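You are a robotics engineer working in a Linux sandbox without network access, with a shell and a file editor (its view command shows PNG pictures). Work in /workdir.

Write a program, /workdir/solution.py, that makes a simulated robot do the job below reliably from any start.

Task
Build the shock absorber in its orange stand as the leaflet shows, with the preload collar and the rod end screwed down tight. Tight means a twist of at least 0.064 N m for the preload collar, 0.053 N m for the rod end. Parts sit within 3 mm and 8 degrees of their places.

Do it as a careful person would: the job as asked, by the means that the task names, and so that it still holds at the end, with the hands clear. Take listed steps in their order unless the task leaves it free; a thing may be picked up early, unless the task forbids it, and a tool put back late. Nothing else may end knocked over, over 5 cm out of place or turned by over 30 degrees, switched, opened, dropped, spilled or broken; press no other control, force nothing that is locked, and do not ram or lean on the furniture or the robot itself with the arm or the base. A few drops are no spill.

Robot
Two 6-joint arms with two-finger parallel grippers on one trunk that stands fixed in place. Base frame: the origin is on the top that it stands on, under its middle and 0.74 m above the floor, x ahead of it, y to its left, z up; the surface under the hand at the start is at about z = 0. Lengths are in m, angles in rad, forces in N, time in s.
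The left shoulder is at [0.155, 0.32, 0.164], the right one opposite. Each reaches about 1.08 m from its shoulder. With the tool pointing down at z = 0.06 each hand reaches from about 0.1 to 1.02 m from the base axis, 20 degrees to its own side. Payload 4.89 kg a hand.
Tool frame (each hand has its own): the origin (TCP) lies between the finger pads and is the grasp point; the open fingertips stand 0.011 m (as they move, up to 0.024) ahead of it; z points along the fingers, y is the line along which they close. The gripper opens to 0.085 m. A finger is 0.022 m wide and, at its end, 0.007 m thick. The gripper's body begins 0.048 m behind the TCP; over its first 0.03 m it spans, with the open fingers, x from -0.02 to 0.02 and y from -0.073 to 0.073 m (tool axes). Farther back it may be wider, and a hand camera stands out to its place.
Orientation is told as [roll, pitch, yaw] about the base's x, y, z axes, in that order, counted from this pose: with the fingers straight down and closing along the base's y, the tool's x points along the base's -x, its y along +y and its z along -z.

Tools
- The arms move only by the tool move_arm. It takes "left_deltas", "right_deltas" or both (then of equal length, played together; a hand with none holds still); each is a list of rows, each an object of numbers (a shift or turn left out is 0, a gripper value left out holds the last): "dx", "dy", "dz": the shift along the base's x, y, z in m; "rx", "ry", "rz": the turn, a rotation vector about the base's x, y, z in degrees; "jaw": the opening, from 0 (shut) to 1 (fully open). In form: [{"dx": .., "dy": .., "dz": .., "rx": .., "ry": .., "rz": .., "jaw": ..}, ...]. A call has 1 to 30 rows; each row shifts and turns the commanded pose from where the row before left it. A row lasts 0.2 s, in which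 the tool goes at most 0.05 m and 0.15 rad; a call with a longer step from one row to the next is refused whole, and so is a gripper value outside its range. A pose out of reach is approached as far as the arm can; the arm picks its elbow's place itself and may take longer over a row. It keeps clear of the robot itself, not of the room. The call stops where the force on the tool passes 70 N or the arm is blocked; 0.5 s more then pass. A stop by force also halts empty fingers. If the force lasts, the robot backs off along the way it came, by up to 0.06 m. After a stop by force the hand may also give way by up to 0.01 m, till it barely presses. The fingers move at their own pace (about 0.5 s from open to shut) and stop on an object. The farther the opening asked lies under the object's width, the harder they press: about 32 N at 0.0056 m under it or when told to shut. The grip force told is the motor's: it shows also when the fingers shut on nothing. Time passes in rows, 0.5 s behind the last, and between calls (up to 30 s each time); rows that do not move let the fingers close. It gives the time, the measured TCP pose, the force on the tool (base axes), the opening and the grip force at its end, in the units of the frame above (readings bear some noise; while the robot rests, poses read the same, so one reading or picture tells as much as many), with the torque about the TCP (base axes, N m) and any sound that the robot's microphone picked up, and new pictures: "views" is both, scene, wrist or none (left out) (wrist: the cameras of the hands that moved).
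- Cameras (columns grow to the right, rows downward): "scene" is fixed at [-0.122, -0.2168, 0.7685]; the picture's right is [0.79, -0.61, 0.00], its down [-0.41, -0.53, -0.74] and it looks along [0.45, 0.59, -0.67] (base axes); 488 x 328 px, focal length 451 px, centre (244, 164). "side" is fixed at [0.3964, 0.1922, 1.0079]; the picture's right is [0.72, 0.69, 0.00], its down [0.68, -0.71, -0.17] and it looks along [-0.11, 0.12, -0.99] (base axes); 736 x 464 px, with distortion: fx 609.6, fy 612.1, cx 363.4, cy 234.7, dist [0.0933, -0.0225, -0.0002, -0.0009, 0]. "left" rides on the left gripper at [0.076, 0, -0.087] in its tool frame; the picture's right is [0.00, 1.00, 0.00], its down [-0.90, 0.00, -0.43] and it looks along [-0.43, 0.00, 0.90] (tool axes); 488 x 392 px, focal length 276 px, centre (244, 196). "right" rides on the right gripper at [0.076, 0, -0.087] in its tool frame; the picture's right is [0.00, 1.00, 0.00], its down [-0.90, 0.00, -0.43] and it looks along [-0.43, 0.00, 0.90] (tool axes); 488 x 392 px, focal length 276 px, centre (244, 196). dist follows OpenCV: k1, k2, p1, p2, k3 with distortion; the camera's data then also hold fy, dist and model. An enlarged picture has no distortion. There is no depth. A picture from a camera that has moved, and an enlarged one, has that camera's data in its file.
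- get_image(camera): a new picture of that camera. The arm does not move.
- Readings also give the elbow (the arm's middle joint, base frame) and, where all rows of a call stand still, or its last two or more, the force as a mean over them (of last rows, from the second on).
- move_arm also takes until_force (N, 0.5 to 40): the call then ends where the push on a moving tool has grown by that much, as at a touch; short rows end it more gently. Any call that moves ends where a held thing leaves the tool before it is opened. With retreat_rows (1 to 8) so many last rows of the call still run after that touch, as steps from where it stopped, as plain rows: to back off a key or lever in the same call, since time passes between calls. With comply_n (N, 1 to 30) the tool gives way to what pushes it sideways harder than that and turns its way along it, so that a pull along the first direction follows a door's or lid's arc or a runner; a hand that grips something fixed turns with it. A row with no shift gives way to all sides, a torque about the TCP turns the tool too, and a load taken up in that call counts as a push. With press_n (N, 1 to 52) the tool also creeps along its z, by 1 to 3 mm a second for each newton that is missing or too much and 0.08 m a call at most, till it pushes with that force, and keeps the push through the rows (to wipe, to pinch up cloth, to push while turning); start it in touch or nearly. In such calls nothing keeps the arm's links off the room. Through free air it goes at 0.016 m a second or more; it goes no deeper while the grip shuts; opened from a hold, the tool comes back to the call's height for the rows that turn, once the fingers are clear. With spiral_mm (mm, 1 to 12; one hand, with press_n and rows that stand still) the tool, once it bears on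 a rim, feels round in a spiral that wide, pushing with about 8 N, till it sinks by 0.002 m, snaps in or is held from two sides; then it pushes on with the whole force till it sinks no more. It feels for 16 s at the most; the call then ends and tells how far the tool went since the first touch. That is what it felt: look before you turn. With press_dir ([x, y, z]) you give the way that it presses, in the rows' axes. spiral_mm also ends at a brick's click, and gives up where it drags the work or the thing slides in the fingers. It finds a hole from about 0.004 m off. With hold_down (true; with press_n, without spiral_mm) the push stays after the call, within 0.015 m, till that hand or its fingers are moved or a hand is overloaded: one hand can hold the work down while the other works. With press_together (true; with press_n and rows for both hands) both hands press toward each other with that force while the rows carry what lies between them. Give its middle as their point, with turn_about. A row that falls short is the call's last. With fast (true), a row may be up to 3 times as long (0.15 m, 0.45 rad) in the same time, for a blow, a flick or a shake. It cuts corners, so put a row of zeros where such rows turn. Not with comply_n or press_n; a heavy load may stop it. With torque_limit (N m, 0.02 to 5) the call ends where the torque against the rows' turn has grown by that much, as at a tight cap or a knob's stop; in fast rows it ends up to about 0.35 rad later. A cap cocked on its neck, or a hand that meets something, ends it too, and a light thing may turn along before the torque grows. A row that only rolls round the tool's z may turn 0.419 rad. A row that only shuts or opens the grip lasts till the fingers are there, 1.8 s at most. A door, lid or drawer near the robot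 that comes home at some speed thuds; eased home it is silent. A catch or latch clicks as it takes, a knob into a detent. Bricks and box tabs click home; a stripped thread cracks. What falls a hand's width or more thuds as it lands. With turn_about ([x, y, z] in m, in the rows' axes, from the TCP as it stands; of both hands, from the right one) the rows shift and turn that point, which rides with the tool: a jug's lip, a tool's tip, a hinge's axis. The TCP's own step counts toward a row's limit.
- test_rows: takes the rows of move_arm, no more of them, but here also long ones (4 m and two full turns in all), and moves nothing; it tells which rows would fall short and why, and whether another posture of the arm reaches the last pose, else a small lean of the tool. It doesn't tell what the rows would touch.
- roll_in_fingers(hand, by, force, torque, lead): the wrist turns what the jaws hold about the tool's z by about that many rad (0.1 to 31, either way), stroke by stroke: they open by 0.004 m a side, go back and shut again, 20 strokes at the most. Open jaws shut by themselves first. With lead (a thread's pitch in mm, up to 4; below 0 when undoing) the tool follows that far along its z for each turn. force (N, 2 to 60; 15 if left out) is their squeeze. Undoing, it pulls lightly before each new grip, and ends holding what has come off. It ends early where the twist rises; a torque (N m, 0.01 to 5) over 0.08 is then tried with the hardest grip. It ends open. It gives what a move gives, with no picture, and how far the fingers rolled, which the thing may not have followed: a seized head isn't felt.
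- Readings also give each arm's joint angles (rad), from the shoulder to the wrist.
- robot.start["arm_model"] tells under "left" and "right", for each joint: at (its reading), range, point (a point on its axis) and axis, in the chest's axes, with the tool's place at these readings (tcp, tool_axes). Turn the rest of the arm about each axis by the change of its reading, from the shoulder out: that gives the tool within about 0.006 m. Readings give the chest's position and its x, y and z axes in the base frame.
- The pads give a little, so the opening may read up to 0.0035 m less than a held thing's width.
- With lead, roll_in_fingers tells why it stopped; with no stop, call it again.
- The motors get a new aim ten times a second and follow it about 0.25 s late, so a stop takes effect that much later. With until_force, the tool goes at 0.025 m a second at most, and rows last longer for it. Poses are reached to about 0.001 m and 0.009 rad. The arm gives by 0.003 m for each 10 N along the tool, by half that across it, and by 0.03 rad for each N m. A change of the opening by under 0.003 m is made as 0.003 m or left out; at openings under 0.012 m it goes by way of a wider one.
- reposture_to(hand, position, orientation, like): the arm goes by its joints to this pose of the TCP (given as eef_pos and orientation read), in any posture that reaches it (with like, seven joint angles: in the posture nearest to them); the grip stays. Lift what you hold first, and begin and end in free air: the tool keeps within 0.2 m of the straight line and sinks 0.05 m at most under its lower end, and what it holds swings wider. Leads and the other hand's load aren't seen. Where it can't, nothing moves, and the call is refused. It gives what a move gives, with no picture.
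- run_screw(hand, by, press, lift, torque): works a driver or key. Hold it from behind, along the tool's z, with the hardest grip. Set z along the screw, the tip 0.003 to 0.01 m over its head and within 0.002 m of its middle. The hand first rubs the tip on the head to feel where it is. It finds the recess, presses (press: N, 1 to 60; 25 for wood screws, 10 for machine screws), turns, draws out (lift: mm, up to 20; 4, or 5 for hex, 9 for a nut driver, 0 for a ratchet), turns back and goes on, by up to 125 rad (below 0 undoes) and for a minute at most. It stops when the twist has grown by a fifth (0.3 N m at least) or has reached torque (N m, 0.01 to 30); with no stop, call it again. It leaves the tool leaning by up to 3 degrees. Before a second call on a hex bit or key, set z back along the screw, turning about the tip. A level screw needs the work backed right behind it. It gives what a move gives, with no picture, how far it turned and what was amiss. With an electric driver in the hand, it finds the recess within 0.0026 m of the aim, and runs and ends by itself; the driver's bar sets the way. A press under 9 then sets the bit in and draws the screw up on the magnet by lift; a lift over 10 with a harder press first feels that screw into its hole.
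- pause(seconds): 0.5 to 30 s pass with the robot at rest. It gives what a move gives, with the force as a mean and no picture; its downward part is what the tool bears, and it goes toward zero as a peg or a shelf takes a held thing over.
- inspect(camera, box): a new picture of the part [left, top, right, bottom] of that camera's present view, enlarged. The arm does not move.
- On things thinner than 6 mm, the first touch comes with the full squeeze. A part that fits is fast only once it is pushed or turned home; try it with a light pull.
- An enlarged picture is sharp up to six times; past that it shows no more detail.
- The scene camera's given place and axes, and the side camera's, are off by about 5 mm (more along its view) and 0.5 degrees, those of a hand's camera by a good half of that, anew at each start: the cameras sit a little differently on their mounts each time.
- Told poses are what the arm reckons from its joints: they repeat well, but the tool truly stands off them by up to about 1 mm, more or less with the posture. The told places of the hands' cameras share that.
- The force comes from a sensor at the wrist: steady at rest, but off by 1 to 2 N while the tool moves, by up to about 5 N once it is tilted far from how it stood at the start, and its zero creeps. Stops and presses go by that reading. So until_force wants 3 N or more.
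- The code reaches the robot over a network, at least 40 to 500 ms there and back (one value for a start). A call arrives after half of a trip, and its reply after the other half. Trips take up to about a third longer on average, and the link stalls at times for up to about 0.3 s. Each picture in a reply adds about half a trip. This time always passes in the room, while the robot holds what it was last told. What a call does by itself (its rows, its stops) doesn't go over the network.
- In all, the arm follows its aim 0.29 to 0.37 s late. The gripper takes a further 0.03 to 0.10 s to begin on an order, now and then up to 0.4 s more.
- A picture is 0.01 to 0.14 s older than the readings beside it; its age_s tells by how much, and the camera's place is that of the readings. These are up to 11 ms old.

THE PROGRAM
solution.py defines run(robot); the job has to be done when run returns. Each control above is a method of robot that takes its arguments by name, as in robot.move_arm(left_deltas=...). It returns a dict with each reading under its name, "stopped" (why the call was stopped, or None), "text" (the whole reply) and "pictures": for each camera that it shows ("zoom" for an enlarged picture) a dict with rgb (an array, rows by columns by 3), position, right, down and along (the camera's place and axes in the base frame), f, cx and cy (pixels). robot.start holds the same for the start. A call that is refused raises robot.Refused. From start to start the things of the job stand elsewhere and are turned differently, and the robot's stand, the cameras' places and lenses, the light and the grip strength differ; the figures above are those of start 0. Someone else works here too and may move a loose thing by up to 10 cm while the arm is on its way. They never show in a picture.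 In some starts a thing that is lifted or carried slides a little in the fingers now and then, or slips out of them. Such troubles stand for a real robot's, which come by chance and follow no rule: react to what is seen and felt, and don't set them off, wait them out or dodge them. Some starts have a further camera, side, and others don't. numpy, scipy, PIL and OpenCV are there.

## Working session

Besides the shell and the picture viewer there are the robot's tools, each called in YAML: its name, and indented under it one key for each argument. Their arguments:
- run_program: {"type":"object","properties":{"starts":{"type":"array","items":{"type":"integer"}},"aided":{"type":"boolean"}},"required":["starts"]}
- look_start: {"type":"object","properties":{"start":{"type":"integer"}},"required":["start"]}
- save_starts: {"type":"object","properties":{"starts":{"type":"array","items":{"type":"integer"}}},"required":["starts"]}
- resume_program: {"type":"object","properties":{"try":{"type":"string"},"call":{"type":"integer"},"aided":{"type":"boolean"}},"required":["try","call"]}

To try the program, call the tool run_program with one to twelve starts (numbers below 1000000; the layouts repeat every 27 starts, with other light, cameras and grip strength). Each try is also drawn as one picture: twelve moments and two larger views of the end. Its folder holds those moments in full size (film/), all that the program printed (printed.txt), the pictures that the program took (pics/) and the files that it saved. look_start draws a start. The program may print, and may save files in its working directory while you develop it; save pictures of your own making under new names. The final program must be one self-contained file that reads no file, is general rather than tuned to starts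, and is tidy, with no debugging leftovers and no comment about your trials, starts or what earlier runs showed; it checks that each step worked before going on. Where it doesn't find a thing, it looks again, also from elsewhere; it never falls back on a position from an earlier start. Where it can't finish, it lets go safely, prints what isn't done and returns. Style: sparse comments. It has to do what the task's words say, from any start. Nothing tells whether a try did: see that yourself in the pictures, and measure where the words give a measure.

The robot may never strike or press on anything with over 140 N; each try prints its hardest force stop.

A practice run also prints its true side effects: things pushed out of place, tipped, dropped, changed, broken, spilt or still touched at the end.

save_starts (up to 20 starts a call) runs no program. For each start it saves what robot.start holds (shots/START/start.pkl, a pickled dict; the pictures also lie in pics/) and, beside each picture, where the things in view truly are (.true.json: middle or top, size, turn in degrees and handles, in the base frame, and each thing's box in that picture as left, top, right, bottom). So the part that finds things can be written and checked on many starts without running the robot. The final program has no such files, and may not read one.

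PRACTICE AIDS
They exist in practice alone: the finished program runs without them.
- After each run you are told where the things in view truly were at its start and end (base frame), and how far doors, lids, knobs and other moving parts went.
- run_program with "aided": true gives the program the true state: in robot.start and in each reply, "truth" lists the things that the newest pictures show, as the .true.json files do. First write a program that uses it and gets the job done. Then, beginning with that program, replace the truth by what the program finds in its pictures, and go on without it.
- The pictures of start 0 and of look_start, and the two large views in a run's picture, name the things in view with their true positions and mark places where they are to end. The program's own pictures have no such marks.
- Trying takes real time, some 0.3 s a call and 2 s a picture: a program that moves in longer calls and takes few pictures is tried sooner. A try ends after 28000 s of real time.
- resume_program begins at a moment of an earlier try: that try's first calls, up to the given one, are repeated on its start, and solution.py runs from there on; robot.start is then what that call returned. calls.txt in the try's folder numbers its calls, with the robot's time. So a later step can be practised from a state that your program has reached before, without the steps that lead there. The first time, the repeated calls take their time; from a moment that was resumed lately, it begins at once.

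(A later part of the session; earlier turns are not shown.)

run_program:
  starts: [208,209,210,211,212,213,214,215,216,217,218,219]

```text
start 208: the program ran to its end; ended at 837 s after 464 calls; force stops 0; side effects: none; picture: runs/079_start208/film.png
truly, at the start (base frame, m): short spring middle [0.385, 0.329, 0.009], turned 66.0 degrees; spring coupler middle [0.206, 0.142, 0.007], turned 5.0 degrees; bump stop middle [0.363, -0.022, 0.007], turned 153.0 degrees; long spring middle [0.308, 0.347, 0.023], turned -80.0 degrees; spring seat middle [0.247, 0.262, 0.006], turned 104.0 degrees; preload collar middle [0.351, 0.227, 0.006], turned -93.0 degrees; rod end middle [0.338, 0.436, 0.005], turned -149.0 degrees; peg stand middle [0.36, 0.08, 0.009], turned -90.0 degrees; shock body middle [0.3, 0.27, 0.075], turned -90.0 degrees; leaflet middle [0.596, 0.338, 0.133], turned -98.0 degrees; gearbox cover middle [0.375, -0.178, 0.016], turned -87.0 degrees; skate bearing middle [0.276, -0.138, 0.017], turned -90.0 degrees; skate bearing middle [0.234, -0.138, 0.017], turned -90.0 degrees; skate bearing middle [0.276, -0.18, 0.017], turned -90.0 degrees
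truly, at the end (base frame, m): short spring middle [0.301, 0.27, 0.058], turned 70.0 degrees; spring coupler middle [0.3, 0.27, 0.07], turned -61.0 degrees; bump stop middle [0.3, 0.27, 0.099], turned 78.0 degrees; long spring middle [0.301, 0.27, 0.096], turned -121.0 degrees; spring seat middle [0.3, 0.27, 0.121], turned -123.0 degrees; preload collar middle [0.3, 0.27, 0.046], turned -111.0 degrees; rod end middle [0.3, 0.27, 0.141], turned 90.0 degrees
rod end: it slipped out of the fingers
The shock absorber is built.

start 209: the program ran to its end; ended at 821 s after 441 calls; force stops 0; side effects: none; picture: runs/079_start209/film.png
truly, at the start (base frame, m): short spring middle [0.206, 0.444, 0.009], turned 43.0 degrees; spring coupler middle [0.291, 0.389, 0.007], turned 24.0 degrees; bump stop middle [0.234, 0.388, 0.007], turned -69.0 degrees; long spring middle [0.394, 0.417, 0.023], turned -71.0 degrees; spring seat middle [0.324, 0.204, 0.006], turned -118.0 degrees; preload collar middle [0.359, 0.295, 0.006], turned 113.0 degrees; rod end middle [0.259, 0.071, 0.005], turned -125.0 degrees; gearbox cover middle [0.325, -0.128, 0.016], turned -87.0 degrees; peg stand middle [0.31, 0.13, 0.009], turned -90.0 degrees; skate bearing middle [0.226, -0.088, 0.017], turned -90.0 degrees; leaflet middle [0.548, 0.412, 0.133], turned -90.0 degrees; skate bearing middle [0.226, -0.13, 0.017], turned -90.0 degrees; skate bearing middle [0.184, -0.088, 0.017], turned -90.0 degrees; skate bearing middle [0.226, -0.172, 0.017], turned -90.0 degrees; skate bearing middle [0.184, -0.13, 0.017], turned -90.0 degrees; bearing rack middle [0.205, -0.13, 0.009], turned -90.0 degrees
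truly, at the end (base frame, m): short spring middle [0.25, 0.32, 0.058], turned 37.0 degrees; spring coupler middle [0.25, 0.32, 0.07], turned -2.0 degrees; bump stop middle [0.25, 0.32, 0.099], turned -84.0 degrees; long spring middle [0.249, 0.32, 0.096], turned -48.0 degrees; spring seat middle [0.25, 0.32, 0.121], turned -146.0 degrees; preload collar middle [0.25, 0.32, 0.046], turned 116.0 degrees; rod end middle [0.25, 0.32, 0.141], turned 91.0 degrees
The shock absorber is built.

start 210: the program ran to its end; ended at 737 s after 366 calls; force stops 0; side effects: none; picture: runs/079_start210/film.png
truly, at the start (base frame, m): short spring middle [0.326, -0.264, 0.009], turned 126.0 degrees; spring coupler middle [0.428, 0.03, 0.007], turned -120.0 degrees; bump stop middle [0.387, -0.052, 0.007], turned 80.0 degrees; long spring middle [0.277, 0.071, 0.023], turned 88.0 degrees; spring seat middle [0.185, -0.109, 0.006], turned -75.0 degrees; preload collar middle [0.272, -0.281, 0.006], turned -83.0 degrees; rod end middle [0.355, -0.175, 0.005], turned -13.0 degrees; leaflet middle [0.607, -0.011, 0.133], turned -95.0 degrees; gearbox cover middle [0.375, -0.578, 0.016], turned -87.0 degrees; skate bearing middle [0.276, -0.538, 0.017], turned -90.0 degrees; skate bearing middle [0.276, -0.58, 0.017], turned -90.0 degrees; skate bearing middle [0.276, -0.622, 0.017], turned -90.0 degrees; bearing rack middle [0.255, -0.58, 0.009], turned -90.0 degrees; skate bearing middle [0.234, -0.538, 0.017], turned -90.0 degrees; skate bearing middle [0.234, -0.58, 0.017], turned -90.0 degrees; skate bearing middle [0.234, -0.622, 0.017], turned -90.0 degrees
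truly, at the end (base frame, m): short spring middle [0.3, -0.13, 0.058], turned 13.0 degrees; spring coupler middle [0.3, -0.13, 0.07], turned -113.0 degrees; bump stop middle [0.3, -0.13, 0.099], turned 70.0 degrees; long spring middle [0.3, -0.13, 0.096], turned 67.0 degrees; spring seat middle [0.3, -0.13, 0.121], turned -67.0 degrees; preload collar middle [0.3, -0.13, 0.046], turned -135.0 degrees; rod end middle [0.3, -0.13, 0.141], turned -89.0 degrees
The shock absorber is built.

start 211: the program ran to its end; ended at 805 s after 429 calls; force stops 0; side effects: none; picture: runs/079_start211/film.png
truly, at the start (base frame, m): short spring middle [0.244, 0.136, 0.009], turned 18.0 degrees; spring coupler middle [0.23, 0.23, 0.007], turned -130.0 degrees; bump stop middle [0.237, 0.05, 0.007], turned 168.0 degrees; long spring middle [0.204, 0.35, 0.023], turned 162.0 degrees; spring seat middle [0.442, 0.11, 0.006], turned -79.0 degrees; preload collar middle [0.364, 0.153, 0.006], turned 179.0 degrees; rod end middle [0.192, -0.016, 0.005], turned 98.0 degrees; leaflet middle [0.59, 0.362, 0.133], turned -92.0 degrees; peg stand middle [0.36, -0.02, 0.009], turned -90.0 degrees; shock body middle [0.3, 0.17, 0.075], turned -90.0 degrees; skate bearing middle [0.276, -0.238, 0.017], turned -90.0 degrees; gearbox cover middle [0.375, -0.278, 0.016], turned -87.0 degrees
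truly, at the end (base frame, m): short spring middle [0.3, 0.17, 0.058], turned -69.0 degrees; spring coupler middle [0.3, 0.17, 0.07], turned -130.0 degrees; bump stop middle [0.3, 0.17, 0.099], turned -154.0 degrees; long spring middle [0.299, 0.17, 0.096], turned -158.0 degrees; spring seat middle [0.3, 0.17, 0.121], turned -117.0 degrees; preload collar middle [0.3, 0.17, 0.046], turned 172.0 degrees; rod end middle [0.3, 0.17, 0.141], turned -89.0 degrees
spring coupler: it slipped out of the fingers
spring coupler: it slipped out of the fingers
bump stop: it slipped out of the fingers
The shock absorber is built.

start 212: the program ran to its end; ended at 883 s after 457 calls; force stops 0; side effects: none; picture: runs/079_start212/film.png
truly, at the start (base frame, m): short spring middle [0.373, -0.01, 0.009], turned 148.0 degrees; spring coupler middle [0.215, 0.318, 0.007], turned 168.0 degrees; bump stop middle [0.252, 0.254, 0.007], turned -168.0 degrees; long spring middle [0.185, 0.467, 0.023], turned 172.0 degrees; spring seat middle [0.288, 0.037, 0.006], turned 113.0 degrees; preload collar middle [0.352, 0.342, 0.006], turned -5.0 degrees; rod end middle [0.377, 0.259, 0.005], turned 42.0 degrees; peg stand middle [0.36, 0.08, 0.009], turned -90.0 degrees; gearbox cover middle [0.375, -0.178, 0.016], turned -87.0 degrees; skate bearing middle [0.276, -0.138, 0.017], turned -90.0 degrees; shock body middle [0.3, 0.27, 0.075], turned -90.0 degrees; skate bearing middle [0.234, -0.138, 0.017], turned -90.0 degrees; skate bearing middle [0.276, -0.18, 0.017], turned -90.0 degrees; leaflet middle [0.603, 0.247, 0.133], turned -85.0 degrees; skate bearing middle [0.234, -0.18, 0.017], turned -90.0 degrees; bearing rack middle [0.255, -0.18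, 0.009], turned -90.0 degrees
truly, at the end (base frame, m): short spring middle [0.3, 0.27, 0.058], turned 73.0 degrees; spring coupler middle [0.3, 0.27, 0.07], turned -88.0 degrees; bump stop middle [0.3, 0.27, 0.099], turned -25.0 degrees; long spring middle [0.299, 0.27, 0.096], turned 155.0 degrees; spring seat middle [0.3, 0.27, 0.121], turned 57.0 degrees; preload collar middle [0.3, 0.27, 0.046], turned -13.0 degrees; rod end middle [0.3, 0.27, 0.141], turned -90.0 degrees
The shock absorber is built.

start 213: the program ran to its end; ended at 790 s after 441 calls; force stops 0; side effects: none; picture: runs/079_start213/film.png
truly, at the start (base frame, m): short spring middle [0.215, 0.121, 0.009], turned 94.0 degrees; spring coupler middle [0.098, 0.244, 0.007], turned -52.0 degrees; bump stop middle [0.164, 0.285, 0.007], turned -145.0 degrees; long spring middle [0.171, 0.202, 0.023], turned 77.0 degrees; spring seat middle [0.177, 0.333, 0.006], turned 69.0 degrees; preload collar middle [0.306, 0.434, 0.006], turned -103.0 degrees; rod end middle [0.209, 0.259, 0.005], turned 27.0 degrees; leaflet middle [0.553, 0.359, 0.133], turned -83.0 degrees; peg stand middle [0.31, 0.13, 0.009], turned -90.0 degrees; gearbox cover middle [0.325, -0.128, 0.016], turned -87.0 degrees; shock body middle [0.25, 0.32, 0.075], turned -90.0 degrees; skate bearing middle [0.226, -0.088, 0.017], turned -90.0 degrees; skate bearing middle [0.226, -0.13, 0.017], turned -90.0 degrees; bearing rack middle [0.205, -0.13, 0.009], turned -90.0 degrees; skate bearing middle [0.226, -0.172, 0.017], turned -90.0 degrees; skate bearing middle [0.184, -0.172, 0.017], turned -90.0 degrees
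truly, at the end (base frame, m): short spring middle [0.249, 0.32, 0.058], turned 30.0 degrees; spring coupler middle [0.25, 0.32, 0.07], turned -79.0 degrees; bump stop middle [0.25, 0.32, 0.099], turned -151.0 degrees; long spring middle [0.249, 0.32, 0.096], turned 31.0 degrees; spring seat middle [0.25, 0.32, 0.121], turned 30.0 degrees; preload collar middle [0.25, 0.32, 0.046], turned -80.0 degrees; rod end middle [0.25, 0.32, 0.141], turned 90.0 degrees
The shock absorber is built.

start 214: the program ran to its end; ended at 880 s after 435 calls; force stops 0; side effects: none; picture: runs/079_start214/film.png
truly, at the start (base frame, m): short spring middle [0.247, 0.095, 0.009], turned 138.0 degrees; spring coupler middle [0.345, 0.5, 0.007], turned 137.0 degrees; bump stop middle [0.378, 0.283, 0.007], turned -165.0 degrees; long spring middle [0.164, 0.303, 0.023], turned -164.0 degrees; spring seat middle [0.308, 0.091, 0.006], turned 70.0 degrees; preload collar middle [0.418, 0.469, 0.006], turned 68.0 degrees; rod end middle [0.423, 0.215, 0.005], turned 146.0 degrees; leaflet middle [0.559, 0.466, 0.133], turned -91.0 degrees; gearbox cover middle [0.325, -0.078, 0.016], turned -87.0 degrees; skate bearing middle [0.226, -0.038, 0.017], turned -90.0 degrees; skate bearing middle [0.226, -0.08, 0.017], turned -90.0 degrees; peg stand middle [0.31, 0.18, 0.009], turned -90.0 degrees; skate bearing middle [0.226, -0.122, 0.017], turned -90.0 degrees; skate bearing middle [0.184, -0.038, 0.017], turned -90.0 degrees; bearing rack middle [0.205, -0.08, 0.009], turned -90.0 degrees; skate bearing middle [0.184, -0.122, 0.017], turned -90.0 degrees
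truly, at the end (base frame, m): short spring middle [0.25, 0.37, 0.058], turned 58.0 degrees; spring coupler middle [0.25, 0.37, 0.07], turned 167.0 degrees; bump stop middle [0.25, 0.37, 0.099], turned -27.0 degrees; long spring middle [0.251, 0.37, 0.096], turned 178.0 degrees; spring seat middle [0.25, 0.37, 0.121], turned -11.0 degrees; preload collar middle [0.25, 0.37, 0.046], turned 116.0 degrees; rod end middle [0.25, 0.37, 0.141], turned 91.0 degrees
The shock absorber is built.

start 215: the program ran to its end; ended at 827 s after 438 calls; force stops 0; side effects: none; picture: runs/079_start215/film.png
truly, at the start (base frame, m): short spring middle [0.416, 0.28, 0.009], turned -141.0 degrees; spring coupler middle [0.3, 0.242, 0.007], turned -29.0 degrees; bump stop middle [0.338, 0.504, 0.007], turned 25.0 degrees; long spring middle [0.24, 0.285, 0.023], turned -2.0 degrees; spring seat middle [0.317, 0.075, 0.006], turned -82.0 degrees; preload collar middle [0.389, 0.348, 0.006], turned -102.0 degrees; rod end middle [0.325, 0.435, 0.005], turned 11.0 degrees; peg stand middle [0.36, 0.13, 0.009], turned -90.0 degrees; gearbox cover middle [0.375, -0.128, 0.016], turned -87.0 degrees; shock body middle [0.3, 0.32, 0.075], turned -90.0 degrees; skate bearing middle [0.276, -0.088, 0.017], turned -90.0 degrees; skate bearing middle [0.276, -0.13, 0.017], turned -90.0 degrees; skate bearing middle [0.234, -0.088, 0.017], turned -90.0 degrees
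truly, at the end (base frame, m): short spring middle [0.3, 0.32, 0.058], turned -109.0 degrees; spring coupler middle [0.3, 0.32, 0.07], turned -53.0 degrees; bump stop middle [0.3, 0.32, 0.099], turned 51.0 degrees; long spring middle [0.299, 0.32, 0.096], turned 14.0 degrees; spring seat middle [0.3, 0.32, 0.121], turned -165.0 degrees; preload collar middle [0.3, 0.32, 0.046], turned -75.0 degrees; rod end middle [0.3, 0.32, 0.141], turned 91.0 degrees
The shock absorber is built.

start 216: the program ran to its end; ended at 897 s after 528 calls; force stops 0; side effects: none; picture: runs/079_start216/film.png
truly, at the start (base frame, m): short spring middle [0.317, 0.192, 0.009], turned -175.0 degrees; spring coupler middle [0.089, 0.308, 0.007], turned 67.0 degrees; bump stop middle [0.159, 0.261, 0.007], turned -45.0 degrees; long spring middle [0.368, 0.243, 0.023], turned 59.0 degrees; spring seat middle [0.329, 0.316, 0.006], turned -58.0 degrees; preload collar middle [0.2, 0.343, 0.006], turned -35.0 degrees; rod end middle [0.389, 0.289, 0.005], turned 120.0 degrees; leaflet middle [0.545, 0.451, 0.133], turned -84.0 degrees; gearbox cover middle [0.325, -0.128, 0.016], turned -87.0 degrees; shock body middle [0.25, 0.32, 0.075], turned -90.0 degrees; peg stand middle [0.31, 0.13, 0.009], turned -90.0 degrees; leaflet middle [0.569, -0.37, 0.133], turned -90.0 degrees
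truly, at the end (base frame, m): short spring middle [0.249, 0.32, 0.058], turned -110.0 degrees; spring coupler middle [0.25, 0.32, 0.07], turned 90.0 degrees; bump stop middle [0.25, 0.32, 0.099], turned -63.0 degrees; long spring middle [0.249, 0.321, 0.096], turned 41.0 degrees; spring seat middle [0.25, 0.32, 0.121], turned -76.0 degrees; preload collar middle [0.25, 0.32, 0.046], turned -111.0 degrees; rod end middle [0.25, 0.32, 0.141], turned 90.0 degrees
preload collar: it slipped out of the fingers
The shock absorber is built.

start 217: the program ran to its end; ended at 879 s after 405 calls; force stops 0; side effects: none; picture: runs/079_start217/film.png
truly, at the start (base frame, m): short spring middle [0.204, 0.198, 0.009], turned -9.0 degrees; spring coupler middle [0.191, 0.343, 0.007], turned 35.0 degrees; bump stop middle [0.094, 0.249, 0.007], turned -74.0 degrees; long spring middle [0.376, 0.332, 0.023], turned 156.0 degrees; spring seat middle [0.172, 0.046, 0.006], turned -1.0 degrees; preload collar middle [0.245, 0.111, 0.006], turned 142.0 degrees; rod end middle [0.306, 0.353, 0.005], turned 64.0 degrees; peg stand middle [0.31, 0.08, 0.009], turned -90.0 degrees; gearbox cover middle [0.325, -0.178, 0.016], turned -87.0 degrees; skate bearing middle [0.226, -0.138, 0.017], turned -90.0 degrees; shock body middle [0.25, 0.27, 0.075], turned -90.0 degrees; skate bearing middle [0.184, -0.138, 0.017], turned -90.0 degrees; skate bearing middle [0.226, -0.18, 0.017], turned -90.0 degrees
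truly, at the end (base frame, m): short spring middle [0.25, 0.27, 0.058], turned -15.0 degrees; spring coupler middle [0.25, 0.27, 0.07], turned -31.0 degrees; bump stop middle [0.25, 0.27, 0.099], turned -89.0 degrees; long spring middle [0.25, 0.27, 0.096], turned -171.0 degrees; spring seat middle [0.25, 0.27, 0.121], turned -69.0 degrees; preload collar middle [0.25, 0.27, 0.046], turned 85.0 degrees; rod end middle [0.25, 0.27, 0.141], turned 90.0 degrees
The shock absorber is built.

start 218: the program ran to its end; ended at 898 s after 458 calls; force stops 0; side effects: none; picture: runs/079_start218/film.png
truly, at the start (base frame, m): short spring middle [0.412, -0.295, 0.009], turned -180.0 degrees; spring coupler middle [0.21, -0.1, 0.007], turned 160.0 degrees; bump stop middle [0.243, -0.208, 0.007], turned 27.0 degrees; long spring middle [0.261, 0.084, 0.023], turned 160.0 degrees; spring seat middle [0.094, -0.065, 0.006], turned 105.0 degrees; preload collar middle [0.358, -0.157, 0.006], turned -23.0 degrees; rod end middle [0.306, -0.282, 0.005], turned -32.0 degrees; leaflet middle [0.595, -0.08, 0.133], turned -98.0 degrees; shock body middle [0.3, -0.13, 0.075], turned -90.0 degrees; gearbox cover middle [0.375, -0.578, 0.016], turned -87.0 degrees; skate bearing middle [0.276, -0.538, 0.017], turned -90.0 degrees; skate bearing middle [0.276, -0.58, 0.017], turned -90.0 degrees; skate bearing middle [0.276, -0.622, 0.017], turned -90.0 degrees; skate bearing middle [0.234, -0.538, 0.017], turned -90.0 degrees; skate bearing middle [0.234, -0.58, 0.017], turned -90.0 degrees; bearing rack middle [0.255, -0.58, 0.009], turned -90.0 degrees
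truly, at the end (base frame, m): short spring middle [0.3, -0.13, 0.058], turned -132.0 degrees; spring coupler middle [0.3, -0.13, 0.07], turned -155.0 degrees; bump stop middle [0.3, -0.13, 0.099], turned 16.0 degrees; long spring middle [0.301, -0.13, 0.096], turned 136.0 degrees; spring seat middle [0.3, -0.13, 0.121], turned 110.0 degrees; preload collar middle [0.3, -0.13, 0.046], turned -56.0 degrees; rod end middle [0.3, -0.13, 0.141], turned -90.0 degrees
short spring: the fingers did not close on it
The shock absorber is built.

start 219: the program ran to its end; ended at 750 s after 420 calls; force stops 0; side effects: none; picture: runs/079_start219/film.png
truly, at the start (base frame, m): short spring middle [0.374, 0.23, 0.009], turned -121.0 degrees; spring coupler middle [0.452, 0.263, 0.007], turned 108.0 degrees; bump stop middle [0.271, 0.219, 0.007], turned 48.0 degrees; long spring middle [0.186, 0.126, 0.023], turned -132.0 degrees; spring seat middle [0.415, 0.083, 0.006], turned 102.0 degrees; preload collar middle [0.297, 0.474, 0.006], turned -66.0 degrees; rod end middle [0.256, 0.35, 0.005], turned 48.0 degrees; peg stand middle [0.36, 0.08, 0.009], turned -90.0 degrees; shock body middle [0.3, 0.27, 0.075], turned -90.0 degrees; skate bearing middle [0.276, -0.138, 0.017], turned -90.0 degrees; gearbox cover middle [0.375, -0.178, 0.016], turned -87.0 degrees; skate bearing middle [0.234, -0.138, 0.017], turned -90.0 degrees; skate bearing middle [0.276, -0.18, 0.017], turned -90.0 degrees; skate bearing middle [0.234, -0.18, 0.017], turned -90.0 degrees; bearing rack middle [0.255, -0.18, 0.009], turned -90.0 degrees; skate bearing middle [0.276, -0.222, 0.017], turned -90.0 degrees
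truly, at the end (base frame, m): short spring middle [0.3, 0.27, 0.058], turned -138.0 degrees; spring coupler middle [0.3, 0.27, 0.07], turned 110.0 degrees; bump stop middle [0.3, 0.27, 0.099], turned 98.0 degrees; long spring middle [0.301, 0.27, 0.096], turned -169.0 degrees; spring seat middle [0.3, 0.27, 0.121], turned 54.0 degrees; preload collar middle [0.3, 0.27, 0.046], turned -74.0 degrees; rod end middle [0.3, 0.27, 0.141], turned -90.0 degrees
The shock absorber is built.
```

run_program:
  starts: [196,197,198,199,200,201,202,203,204,205,206,207]

```text
start 196: the program ran to its end; ended at 975 s after 556 calls; force stops 0; side effects: none; picture: runs/080_start196/film.png
truly, at the start (base frame, m): short spring middle [0.358, 0.087, 0.009], turned -164.0 degrees; spring coupler middle [0.177, 0.311, 0.007], turned -123.0 degrees; bump stop middle [0.215, -0.095, 0.007], turned 143.0 degrees; long spring middle [0.263, 0.315, 0.023], turned -133.0 degrees; spring seat middle [0.315, -0.059, 0.006], turned -30.0 degrees; preload collar middle [0.268, -0.005, 0.006], turned -16.0 degrees; rod end middle [0.387, 0.165, 0.005], turned 155.0 degrees; leaflet middle [0.569, 0.371, 0.133], turned -90.0 degrees; gearbox cover middle [0.375, -0.228, 0.016], turned -87.0 degrees; skate bearing middle [0.276, -0.188, 0.017], turned -90.0 degrees; peg stand middle [0.36, 0.03, 0.009], turned -90.0 degrees; leaflet middle [0.619, -0.47, 0.133], turned -90.0 degrees; skate bearing middle [0.276, -0.23, 0.017], turned -90.0 degrees; skate bearing middle [0.276, -0.272, 0.017], turned -90.0 degrees; skate bearing middle [0.234, -0.188, 0.017], turned -90.0 degrees; bearing rack middle [0.255, -0.23, 0.009], turned -90.0 degrees
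truly, at the end (base frame, m): short spring middle [0.301, 0.22, 0.058], turned 118.0 degrees; spring coupler middle [0.301, 0.22, 0.07], turned -141.0 degrees; bump stop middle [0.3, 0.22, 0.099], turned 99.0 degrees; long spring middle [0.301, 0.22, 0.096], turned -164.0 degrees; spring seat middle [0.3, 0.22, 0.121], turned -118.0 degrees; preload collar middle [0.3, 0.22, 0.046], turned -83.0 degrees; rod end middle [0.3, 0.22, 0.141], turned -90.0 degrees
spring seat: the fingers did not close on it
rod end: it would not go over the rod
The shock absorber is built.

start 197: the program ran to its end; ended at 919 s after 547 calls; force stops 0; side effects: none; picture: runs/080_start197/film.png
truly, at the start (base frame, m): short spring middle [0.348, 0.215, 0.009], turned -26.0 degrees; spring coupler middle [0.234, 0.498, 0.007], turned 132.0 degrees; bump stop middle [0.347, 0.435, 0.007], turned 113.0 degrees; long spring middle [0.158, 0.342, 0.023], turned 94.0 degrees; spring seat middle [0.303, 0.392, 0.006], turned -163.0 degrees; preload collar middle [0.129, 0.177, 0.006], turned 64.0 degrees; rod end middle [0.411, 0.236, 0.005], turned 179.0 degrees; leaflet middle [0.56, 0.359, 0.133], turned -86.0 degrees; gearbox cover middle [0.325, -0.128, 0.016], turned -87.0 degrees; peg stand middle [0.31, 0.13, 0.009], turned -90.0 degrees; skate bearing middle [0.226, -0.088, 0.017], turned -90.0 degrees; skate bearing middle [0.226, -0.13, 0.017], turned -90.0 degrees; skate bearing middle [0.184, -0.088, 0.017], turned -90.0 degrees; skate bearing middle [0.226, -0.172, 0.017], turned -90.0 degrees; skate bearing middle [0.184, -0.13, 0.017], turned -90.0 degrees; bearing rack middle [0.205, -0.13, 0.009], turned -90.0 degrees
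truly, at the end (base frame, m): short spring middle [0.251, 0.32, 0.058], turned -80.0 degrees; spring coupler middle [0.25, 0.32, 0.07], turned 136.0 degrees; bump stop middle [0.25, 0.32, 0.099], turned 123.0 degrees; long spring middle [0.251, 0.319, 0.096], turned 135.0 degrees; spring seat middle [0.25, 0.32, 0.121], turned -171.0 degrees; preload collar middle [0.25, 0.32, 0.046], turned -14.0 degrees; rod end middle [0.25, 0.32, 0.141], turned 90.0 degrees
spring coupler: the fingers did not close on it
long spring: it slipped out of the fingers
The shock absorber is built.

start 198: the program ran to its end; ended at 861 s after 473 calls; force stops 0; side effects: none; picture: runs/080_start198/film.png
truly, at the start (base frame, m): short spring middle [0.279, -0.045, 0.009], turned 43.0 degrees; spring coupler middle [0.241, 0.072, 0.007], turned 107.0 degrees; bump stop middle [0.27, 0.409, 0.007], turned 66.0 degrees; long spring middle [0.24, 0.327, 0.023], turned -89.0 degrees; spring seat middle [0.419, -0.001, 0.006], turned -136.0 degrees; preload collar middle [0.245, 0.142, 0.006], turned 125.0 degrees; rod end middle [0.146, 0.211, 0.005], turned -39.0 degrees; peg stand middle [0.31, 0.03, 0.009], turned -90.0 degrees; shock body middle [0.25, 0.22, 0.075], turned -90.0 degrees; gearbox cover middle [0.325, -0.228, 0.016], turned -87.0 degrees; skate bearing middle [0.184, -0.188, 0.017], turned -90.0 degrees; skate bearing middle [0.226, -0.23, 0.017], turned -90.0 degrees
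truly, at the end (base frame, m): short spring middle [0.25, 0.22, 0.058], turned -42.0 degrees; spring coupler middle [0.25, 0.22, 0.07], turned 62.0 degrees; bump stop middle [0.25, 0.22, 0.099], turned 78.0 degrees; long spring middle [0.25, 0.22, 0.096], turned -6.0 degrees; spring seat middle [0.25, 0.22, 0.121], turned 15.0 degrees; preload collar middle [0.25, 0.22, 0.046], turned 88.0 degrees; rod end middle [0.25, 0.22, 0.141], turned 91.0 degrees
The shock absorber is built.

start 199: the program ran to its end; ended at 760 s after 366 calls; force stops 0; side effects: none; picture: runs/080_start199/film.png
truly, at the start (base frame, m): short spring middle [0.149, 0.066, 0.009], turned -27.0 degrees; spring coupler middle [0.413, 0.206, 0.007], turned 133.0 degrees; bump stop middle [0.385, 0.102, 0.007], turned -18.0 degrees; long spring middle [0.32, 0.253, 0.023], turned 123.0 degrees; spring seat middle [0.17, 0.148, 0.006], turned -174.0 degrees; preload collar middle [0.246, 0.198, 0.006], turned -141.0 degrees; rod end middle [0.177, 0.265, 0.005], turned 15.0 degrees; shock body middle [0.3, 0.17, 0.075], turned -90.0 degrees; peg stand middle [0.36, -0.02, 0.009], turned -90.0 degrees; leaflet middle [0.613, 0.253, 0.133], turned -85.0 degrees; skate bearing middle [0.276, -0.238, 0.017], turned -90.0 degrees; gearbox cover middle [0.375, -0.278, 0.016], turned -87.0 degrees
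truly, at the end (base frame, m): short spring middle [0.3, 0.17, 0.058], turned -62.0 degrees; spring coupler middle [0.3, 0.17, 0.07], turned 78.0 degrees; bump stop middle [0.3, 0.17, 0.099], turned -3.0 degrees; long spring middle [0.3, 0.17, 0.096], turned 167.0 degrees; spring seat middle [0.3, 0.17, 0.121], turned -180.0 degrees; preload collar middle [0.3, 0.17, 0.046], turned 122.0 degrees; rod end middle [0.3, 0.17, 0.141], turned -90.0 degrees
The shock absorber is built.

start 200: the program ran to its end; ended at 792 s after 460 calls; force stops 0; side effects: none; picture: runs/080_start200/film.png
truly, at the start (base frame, m): short spring middle [0.227, 0.273, 0.009], turned -97.0 degrees; spring coupler middle [0.26, 0.135, 0.007], turned -51.0 degrees; bump stop middle [0.174, 0.345, 0.007], turned -81.0 degrees; long spring middle [0.415, 0.341, 0.023], turned 126.0 degrees; spring seat middle [0.262, 0.35, 0.006], turned -73.0 degrees; preload collar middle [0.441, 0.239, 0.006], turned -164.0 degrees; rod end middle [0.151, 0.196, 0.005], turned 10.0 degrees; peg stand middle [0.36, 0.08, 0.009], turned -90.0 degrees; shock body middle [0.3, 0.27, 0.075], turned -90.0 degrees; skate bearing middle [0.276, -0.138, 0.017], turned -90.0 degrees; gearbox cover middle [0.375, -0.178, 0.016], turned -87.0 degrees
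truly, at the end (base frame, m): short spring middle [0.3, 0.27, 0.058], turned 55.0 degrees; spring coupler middle [0.3, 0.27, 0.07], turned -118.0 degrees; bump stop middle [0.3, 0.27, 0.099], turned -61.0 degrees; long spring middle [0.299, 0.27, 0.096], turned 124.0 degrees; spring seat middle [0.3, 0.27, 0.121], turned -130.0 degrees; preload collar middle [0.3, 0.27, 0.046], turned -161.0 degrees; rod end middle [0.3, 0.27, 0.141], turned 91.0 degrees
short spring: it slipped out of the fingers
The shock absorber is built.

start 201: the program ran to its end; ended at 758 s after 427 calls; force stops 0; side effects: none; picture: runs/080_start201/film.png
truly, at the start (base frame, m): short spring middle [0.227, 0.208, 0.009], turned -21.0 degrees; spring coupler middle [0.379, 0.352, 0.007], turned -154.0 degrees; bump stop middle [0.226, 0.461, 0.007], turned 163.0 degrees; long spring middle [0.382, 0.401, 0.023], turned 82.0 degrees; spring seat middle [0.411, 0.234, 0.006], turned 78.0 degrees; preload collar middle [0.363, 0.175, 0.006], turned 114.0 degrees; rod end middle [0.349, -0.023, 0.005], turned 81.0 degrees; leaflet middle [0.593, 0.409, 0.133], turned -91.0 degrees; peg stand middle [0.36, 0.08, 0.009], turned -90.0 degrees; shock body middle [0.3, 0.27, 0.075], turned -90.0 degrees; gearbox cover middle [0.375, -0.178, 0.016], turned -87.0 degrees
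truly, at the end (base frame, m): short spring middle [0.3, 0.27, 0.058], turned -27.0 degrees; spring coupler middle [0.3, 0.27, 0.07], turned -129.0 degrees; bump stop middle [0.3, 0.27, 0.099], turned 147.0 degrees; long spring middle [0.301, 0.27, 0.096], turned 104.0 degrees; spring seat middle [0.3, 0.27, 0.121], turned 81.0 degrees; preload collar middle [0.3, 0.27, 0.046], turned 90.0 degrees; rod end middle [0.3, 0.27, 0.141], turned -89.0 degrees
preload collar: the fingers did not close on it
The shock absorber is built.

start 202: the program ran to its end; ended at 1030 s after 559 calls; force stops 0; side effects: none; picture: runs/080_start202/film.png
truly, at the start (base frame, m): short spring middle [0.088, -0.049, 0.009], turned -168.0 degrees; spring coupler middle [0.246, 0.141, 0.007], turned -67.0 degrees; bump stop middle [0.348, -0.028, 0.007], turned -76.0 degrees; long spring middle [0.137, 0.079, 0.023], turned -168.0 degrees; spring seat middle [0.165, 0.218, 0.006], turned -135.0 degrees; preload collar middle [0.37, 0.253, 0.006], turned 168.0 degrees; rod end middle [0.239, 0.262, 0.01], turned 20.0 degrees; leaflet middle [0.526, 0.393, 0.133], turned -88.0 degrees; peg stand middle [0.31, 0.03, 0.009], turned -90.0 degrees; shock body middle [0.25, 0.22, 0.075], turned -90.0 degrees; gearbox cover middle [0.325, -0.228, 0.016], turned -87.0 degrees; skate bearing middle [0.226, -0.188, 0.017], turned -90.0 degrees
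truly, at the end (base frame, m): short spring middle [0.25, 0.22, 0.058], turned -147.0 degrees; spring coupler middle [0.25, 0.22, 0.07], turned -58.0 degrees; bump stop middle [0.25, 0.22, 0.099], turned -102.0 degrees; long spring middle [0.251, 0.221, 0.096], turned 121.0 degrees; spring seat middle [0.25, 0.22, 0.121], turned 86.0 degrees; preload collar middle [0.25, 0.22, 0.046], turned 31.0 degrees; rod end middle [0.25, 0.22, 0.141], turned 91.0 degrees
rod end: it would not go over the rod
The shock absorber is built.

start 203: the program ran to its end; ended at 904 s after 488 calls; force stops 0; side effects: none; picture: runs/080_start203/film.png
truly, at the start (base frame, m): short spring middle [0.402, -0.402, 0.009], turned 79.0 degrees; spring coupler middle [0.356, -0.1, 0.007], turned 110.0 degrees; bump stop middle [0.263, -0.165, 0.007], turned -80.0 degrees; long spring middle [0.101, -0.186, 0.023], turned -158.0 degrees; spring seat middle [0.343, 0.091, 0.006], turned 137.0 degrees; preload collar middle [0.158, -0.031, 0.006], turned -155.0 degrees; rod end middle [0.241, -0.132, 0.005], turned 86.0 degrees; leaflet middle [0.569, -0.139, 0.133], turned -106.0 degrees; gearbox cover middle [0.375, -0.578, 0.016], turned -87.0 degrees; leaflet middle [0.619, -0.82, 0.133], turned -90.0 degrees; shock body middle [0.3, -0.13, 0.075], turned -90.0 degrees; skate bearing middle [0.276, -0.58, 0.017], turned -90.0 degrees; skate bearing middle [0.276, -0.622, 0.017], turned -90.0 degrees; skate bearing middle [0.276, -0.538, 0.017], turned -90.0 degrees
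truly, at the end (base frame, m): short spring middle [0.3, -0.13, 0.058], turned -130.0 degrees; spring coupler middle [0.3, -0.13, 0.07], turned 98.0 degrees; bump stop middle [0.3, -0.13, 0.099], turned -19.0 degrees; long spring middle [0.3, -0.13, 0.096], turned -160.0 degrees; spring seat middle [0.3, -0.13, 0.121], turned 145.0 degrees; preload collar middle [0.3, -0.13, 0.046], turned -149.0 degrees; rod end middle [0.3, -0.13, 0.141], turned -90.0 degrees
rod end: the fingers came down on something
The shock absorber is built.

start 204: the program ran to its end; ended at 883 s after 543 calls; force stops 0; side effects: none; picture: runs/080_start204/film.png
truly, at the start (base frame, m): short spring middle [0.373, 0.183, 0.009], turned 115.0 degrees; spring coupler middle [0.203, 0.414, 0.007], turned 5.0 degrees; bump stop middle [0.165, 0.25, 0.007], turned 80.0 degrees; long spring middle [0.422, 0.457, 0.023], turned 160.0 degrees; spring seat middle [0.332, 0.262, 0.006], turned -39.0 degrees; preload collar middle [0.255, 0.476, 0.006], turned 28.0 degrees; rod end middle [0.278, 0.058, 0.005], turned 3.0 degrees; leaflet middle [0.561, 0.386, 0.133], turned -91.0 degrees; shock body middle [0.25, 0.32, 0.075], turned -90.0 degrees; peg stand middle [0.31, 0.13, 0.009], turned -90.0 degrees; gearbox cover middle [0.325, -0.128, 0.016], turned -87.0 degrees; skate bearing middle [0.226, -0.088, 0.017], turned -90.0 degrees; skate bearing middle [0.226, -0.13, 0.017], turned -90.0 degrees; skate bearing middle [0.184, -0.088, 0.017], turned -90.0 degrees
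truly, at the end (base frame, m): short spring middle [0.25, 0.32, 0.058], turned -40.0 degrees; spring coupler middle [0.25, 0.32, 0.07], turned -41.0 degrees; bump stop middle [0.25, 0.32, 0.099], turned 58.0 degrees; long spring middle [0.251, 0.32, 0.096], turned -148.0 degrees; spring seat middle [0.25, 0.32, 0.121], turned -57.0 degrees; preload collar middle [0.25, 0.32, 0.046], turned 40.0 degrees; rod end middle [0.25, 0.32, 0.141], turned -90.0 degrees
rod end: it slipped out of the fingers
rod end: it slipped out of the fingers
The shock absorber is built.

start 205: the program ran to its end; ended at 823 s after 417 calls; force stops 0; side effects: none; picture: runs/080_start205/film.png
truly, at the start (base frame, m): short spring middle [0.233, 0.209, 0.009], turned -142.0 degrees; spring coupler middle [0.171, 0.176, 0.007], turned -15.0 degrees; bump stop middle [0.117, 0.158, 0.007], turned -30.0 degrees; long spring middle [0.215, 0.262, 0.023], turned 73.0 degrees; spring seat middle [0.208, 0.434, 0.006], turned 71.0 degrees; preload collar middle [0.297, 0.454, 0.006], turned 152.0 degrees; rod end middle [0.312, 0.374, 0.005], turned 78.0 degrees; peg stand middle [0.31, 0.13, 0.009], turned -90.0 degrees; gearbox cover middle [0.325, -0.128, 0.016], turned -87.0 degrees; leaflet middle [0.54, 0.431, 0.133], turned -94.0 degrees; skate bearing middle [0.226, -0.088, 0.017], turned -90.0 degrees; skate bearing middle [0.226, -0.13, 0.017], turned -90.0 degrees; skate bearing middle [0.184, -0.088, 0.017], turned -90.0 degrees; shock body middle [0.25, 0.32, 0.075], turned -90.0 degrees; bearing rack middle [0.205, -0.13, 0.009], turned -90.0 degrees; skate bearing middle [0.184, -0.13, 0.017], turned -90.0 degrees
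truly, at the end (base frame, m): short spring middle [0.25, 0.32, 0.058], turned -166.0 degrees; spring coupler middle [0.25, 0.32, 0.07], turned -80.0 degrees; bump stop middle [0.25, 0.32, 0.099], turned -94.0 degrees; long spring middle [0.25, 0.32, 0.096], turned 68.0 degrees; spring seat middle [0.25, 0.32, 0.121], turned 56.0 degrees; preload collar middle [0.25, 0.32, 0.046], turned 165.0 degrees; rod end middle [0.25, 0.32, 0.141], turned 90.0 degrees
The shock absorber is built.

start 206: the program ran to its end; ended at 803 s after 442 calls; force stops 0; side effects: none; picture: runs/080_start206/film.png
truly, at the start (base frame, m): short spring middle [0.108, 0.139, 0.009], turned -93.0 degrees; spring coupler middle [0.355, 0.477, 0.007], turned 9.0 degrees; bump stop middle [0.29, 0.344, 0.007], turned -129.0 degrees; long spring middle [0.238, 0.379, 0.023], turned -126.0 degrees; spring seat middle [0.28, 0.195, 0.006], turned -103.0 degrees; preload collar middle [0.354, 0.348, 0.006], turned 24.0 degrees; rod end middle [0.201, 0.105, 0.005], turned 149.0 degrees; peg stand middle [0.31, 0.13, 0.009], turned -90.0 degrees; gearbox cover middle [0.325, -0.128, 0.016], turned -87.0 degrees; leaflet middle [0.547, 0.45, 0.133], turned -91.0 degrees; skate bearing middle [0.226, -0.088, 0.017], turned -90.0 degrees; skate bearing middle [0.226, -0.13, 0.017], turned -90.0 degrees; skate bearing middle [0.184, -0.088, 0.017], turned -90.0 degrees; shock body middle [0.25, 0.32, 0.075], turned -90.0 degrees; skate bearing middle [0.226, -0.172, 0.017], turned -90.0 degrees; skate bearing middle [0.184, -0.13, 0.017], turned -90.0 degrees
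truly, at the end (base frame, m): short spring middle [0.25, 0.32, 0.058], turned -178.0 degrees; spring coupler middle [0.25, 0.32, 0.07], turned 44.0 degrees; bump stop middle [0.25, 0.32, 0.099], turned -149.0 degrees; long spring middle [0.25, 0.32, 0.096], turned -145.0 degrees; spring seat middle [0.25, 0.32, 0.121], turned -132.0 degrees; preload collar middle [0.25, 0.32, 0.046], turned 36.0 degrees; rod end middle [0.25, 0.32, 0.141], turned 90.0 degrees
The shock absorber is built.

start 207: the program ran to its end; ended at 784 s after 398 calls; force stops 0; side effects: none; picture: runs/080_start207/film.png
truly, at the start (base frame, m): short spring middle [0.194, 0.008, 0.009], turned 167.0 degrees; spring coupler middle [0.198, -0.14, 0.007], turned -76.0 degrees; bump stop middle [0.33, 0.047, 0.007], turned -139.0 degrees; long spring middle [0.451, -0.238, 0.023], turned -110.0 degrees; spring seat middle [0.335, -0.404, 0.006], turned -38.0 degrees; preload collar middle [0.281, -0.256, 0.006], turned 68.0 degrees; rod end middle [0.393, -0.149, 0.005], turned 29.0 degrees; leaflet middle [0.618, 0.044, 0.133], turned -93.0 degrees; gearbox cover middle [0.375, -0.578, 0.016], turned -87.0 degrees; leaflet middle [0.619, -0.82, 0.133], turned -90.0 degrees; shock body middle [0.3, -0.13, 0.075], turned -90.0 degrees; skate bearing middle [0.276, -0.538, 0.017], turned -90.0 degrees; peg stand middle [0.36, -0.32, 0.009], turned -90.0 degrees; bearing rack middle [0.255, -0.58, 0.009], turned -90.0 degrees
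truly, at the end (base frame, m): short spring middle [0.3, -0.13, 0.058], turned 125.0 degrees; spring coupler middle [0.3, -0.13, 0.07], turned -58.0 degrees; bump stop middle [0.3, -0.129, 0.099], turned -159.0 degrees; long spring middle [0.301, -0.13, 0.096], turned -22.0 degrees; spring seat middle [0.3, -0.13, 0.121], turned -128.0 degrees; preload collar middle [0.3, -0.13, 0.046], turned 53.0 degrees; rod end middle [0.3, -0.13, 0.141], turned -90.0 degrees
preload collar: the fingers did not close on it
The shock absorber is built.
```

```bash
cd /workdir && for s in 196 202; do ls runs/080_start$s/pics | grep -v json | sed 's/_zoom.png//;s/.png//' | tail -52 | tr '\n' ' '; echo; done
```

```text
244 254 258_right 259 262 274 284 289_right 290 293 306_right 307 310_right 311 314 326 335 339_right 340 344 355 359 366 372 378 384 390 397 403 409 415 421 428 434 440 446 452 458 465 471 477 483 489 504 507_right 508 511 524 528 534 539 604 
244 248_right 249 252 264 275 279_right 280 283 296 306 310_right 311 314_right 315 318 337_right 338 342 354 358 365 371 377 383 389 396 402 408 414 420 427 433 439 445 451 457 464 470 476 482 488 503 506_right 507 510 521 526 532 538 543 608 
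```

```bash
cd /workdir && python3 - <<'EOF'
import cv2,numpy as np,json
rows=[]
for s,ns in ((196,['340','344','355','359','366','409','489','504','511','524','528']),(202,['338','342','354','358','365','408','488','503','510','521','526'])):
    d=f'runs/080_start{s}/pics/'
    ims=[]
    for n in ns:
        im=cv2.resize(cv2.imread(d+n+'_zoom.png'),(244,196))
        cv2.putText(im,f'{s} {n}',(3,14),0,.5,(0,255,255),1); ims.append(im)
    ims.append(0*ims[0])
    rows+=[np.hstack(ims[:6]),np.hstack(ims[6:])]
cv2.imwrite('m.png',np.vstack(rows))
EOF
```

```text
(no output)
```

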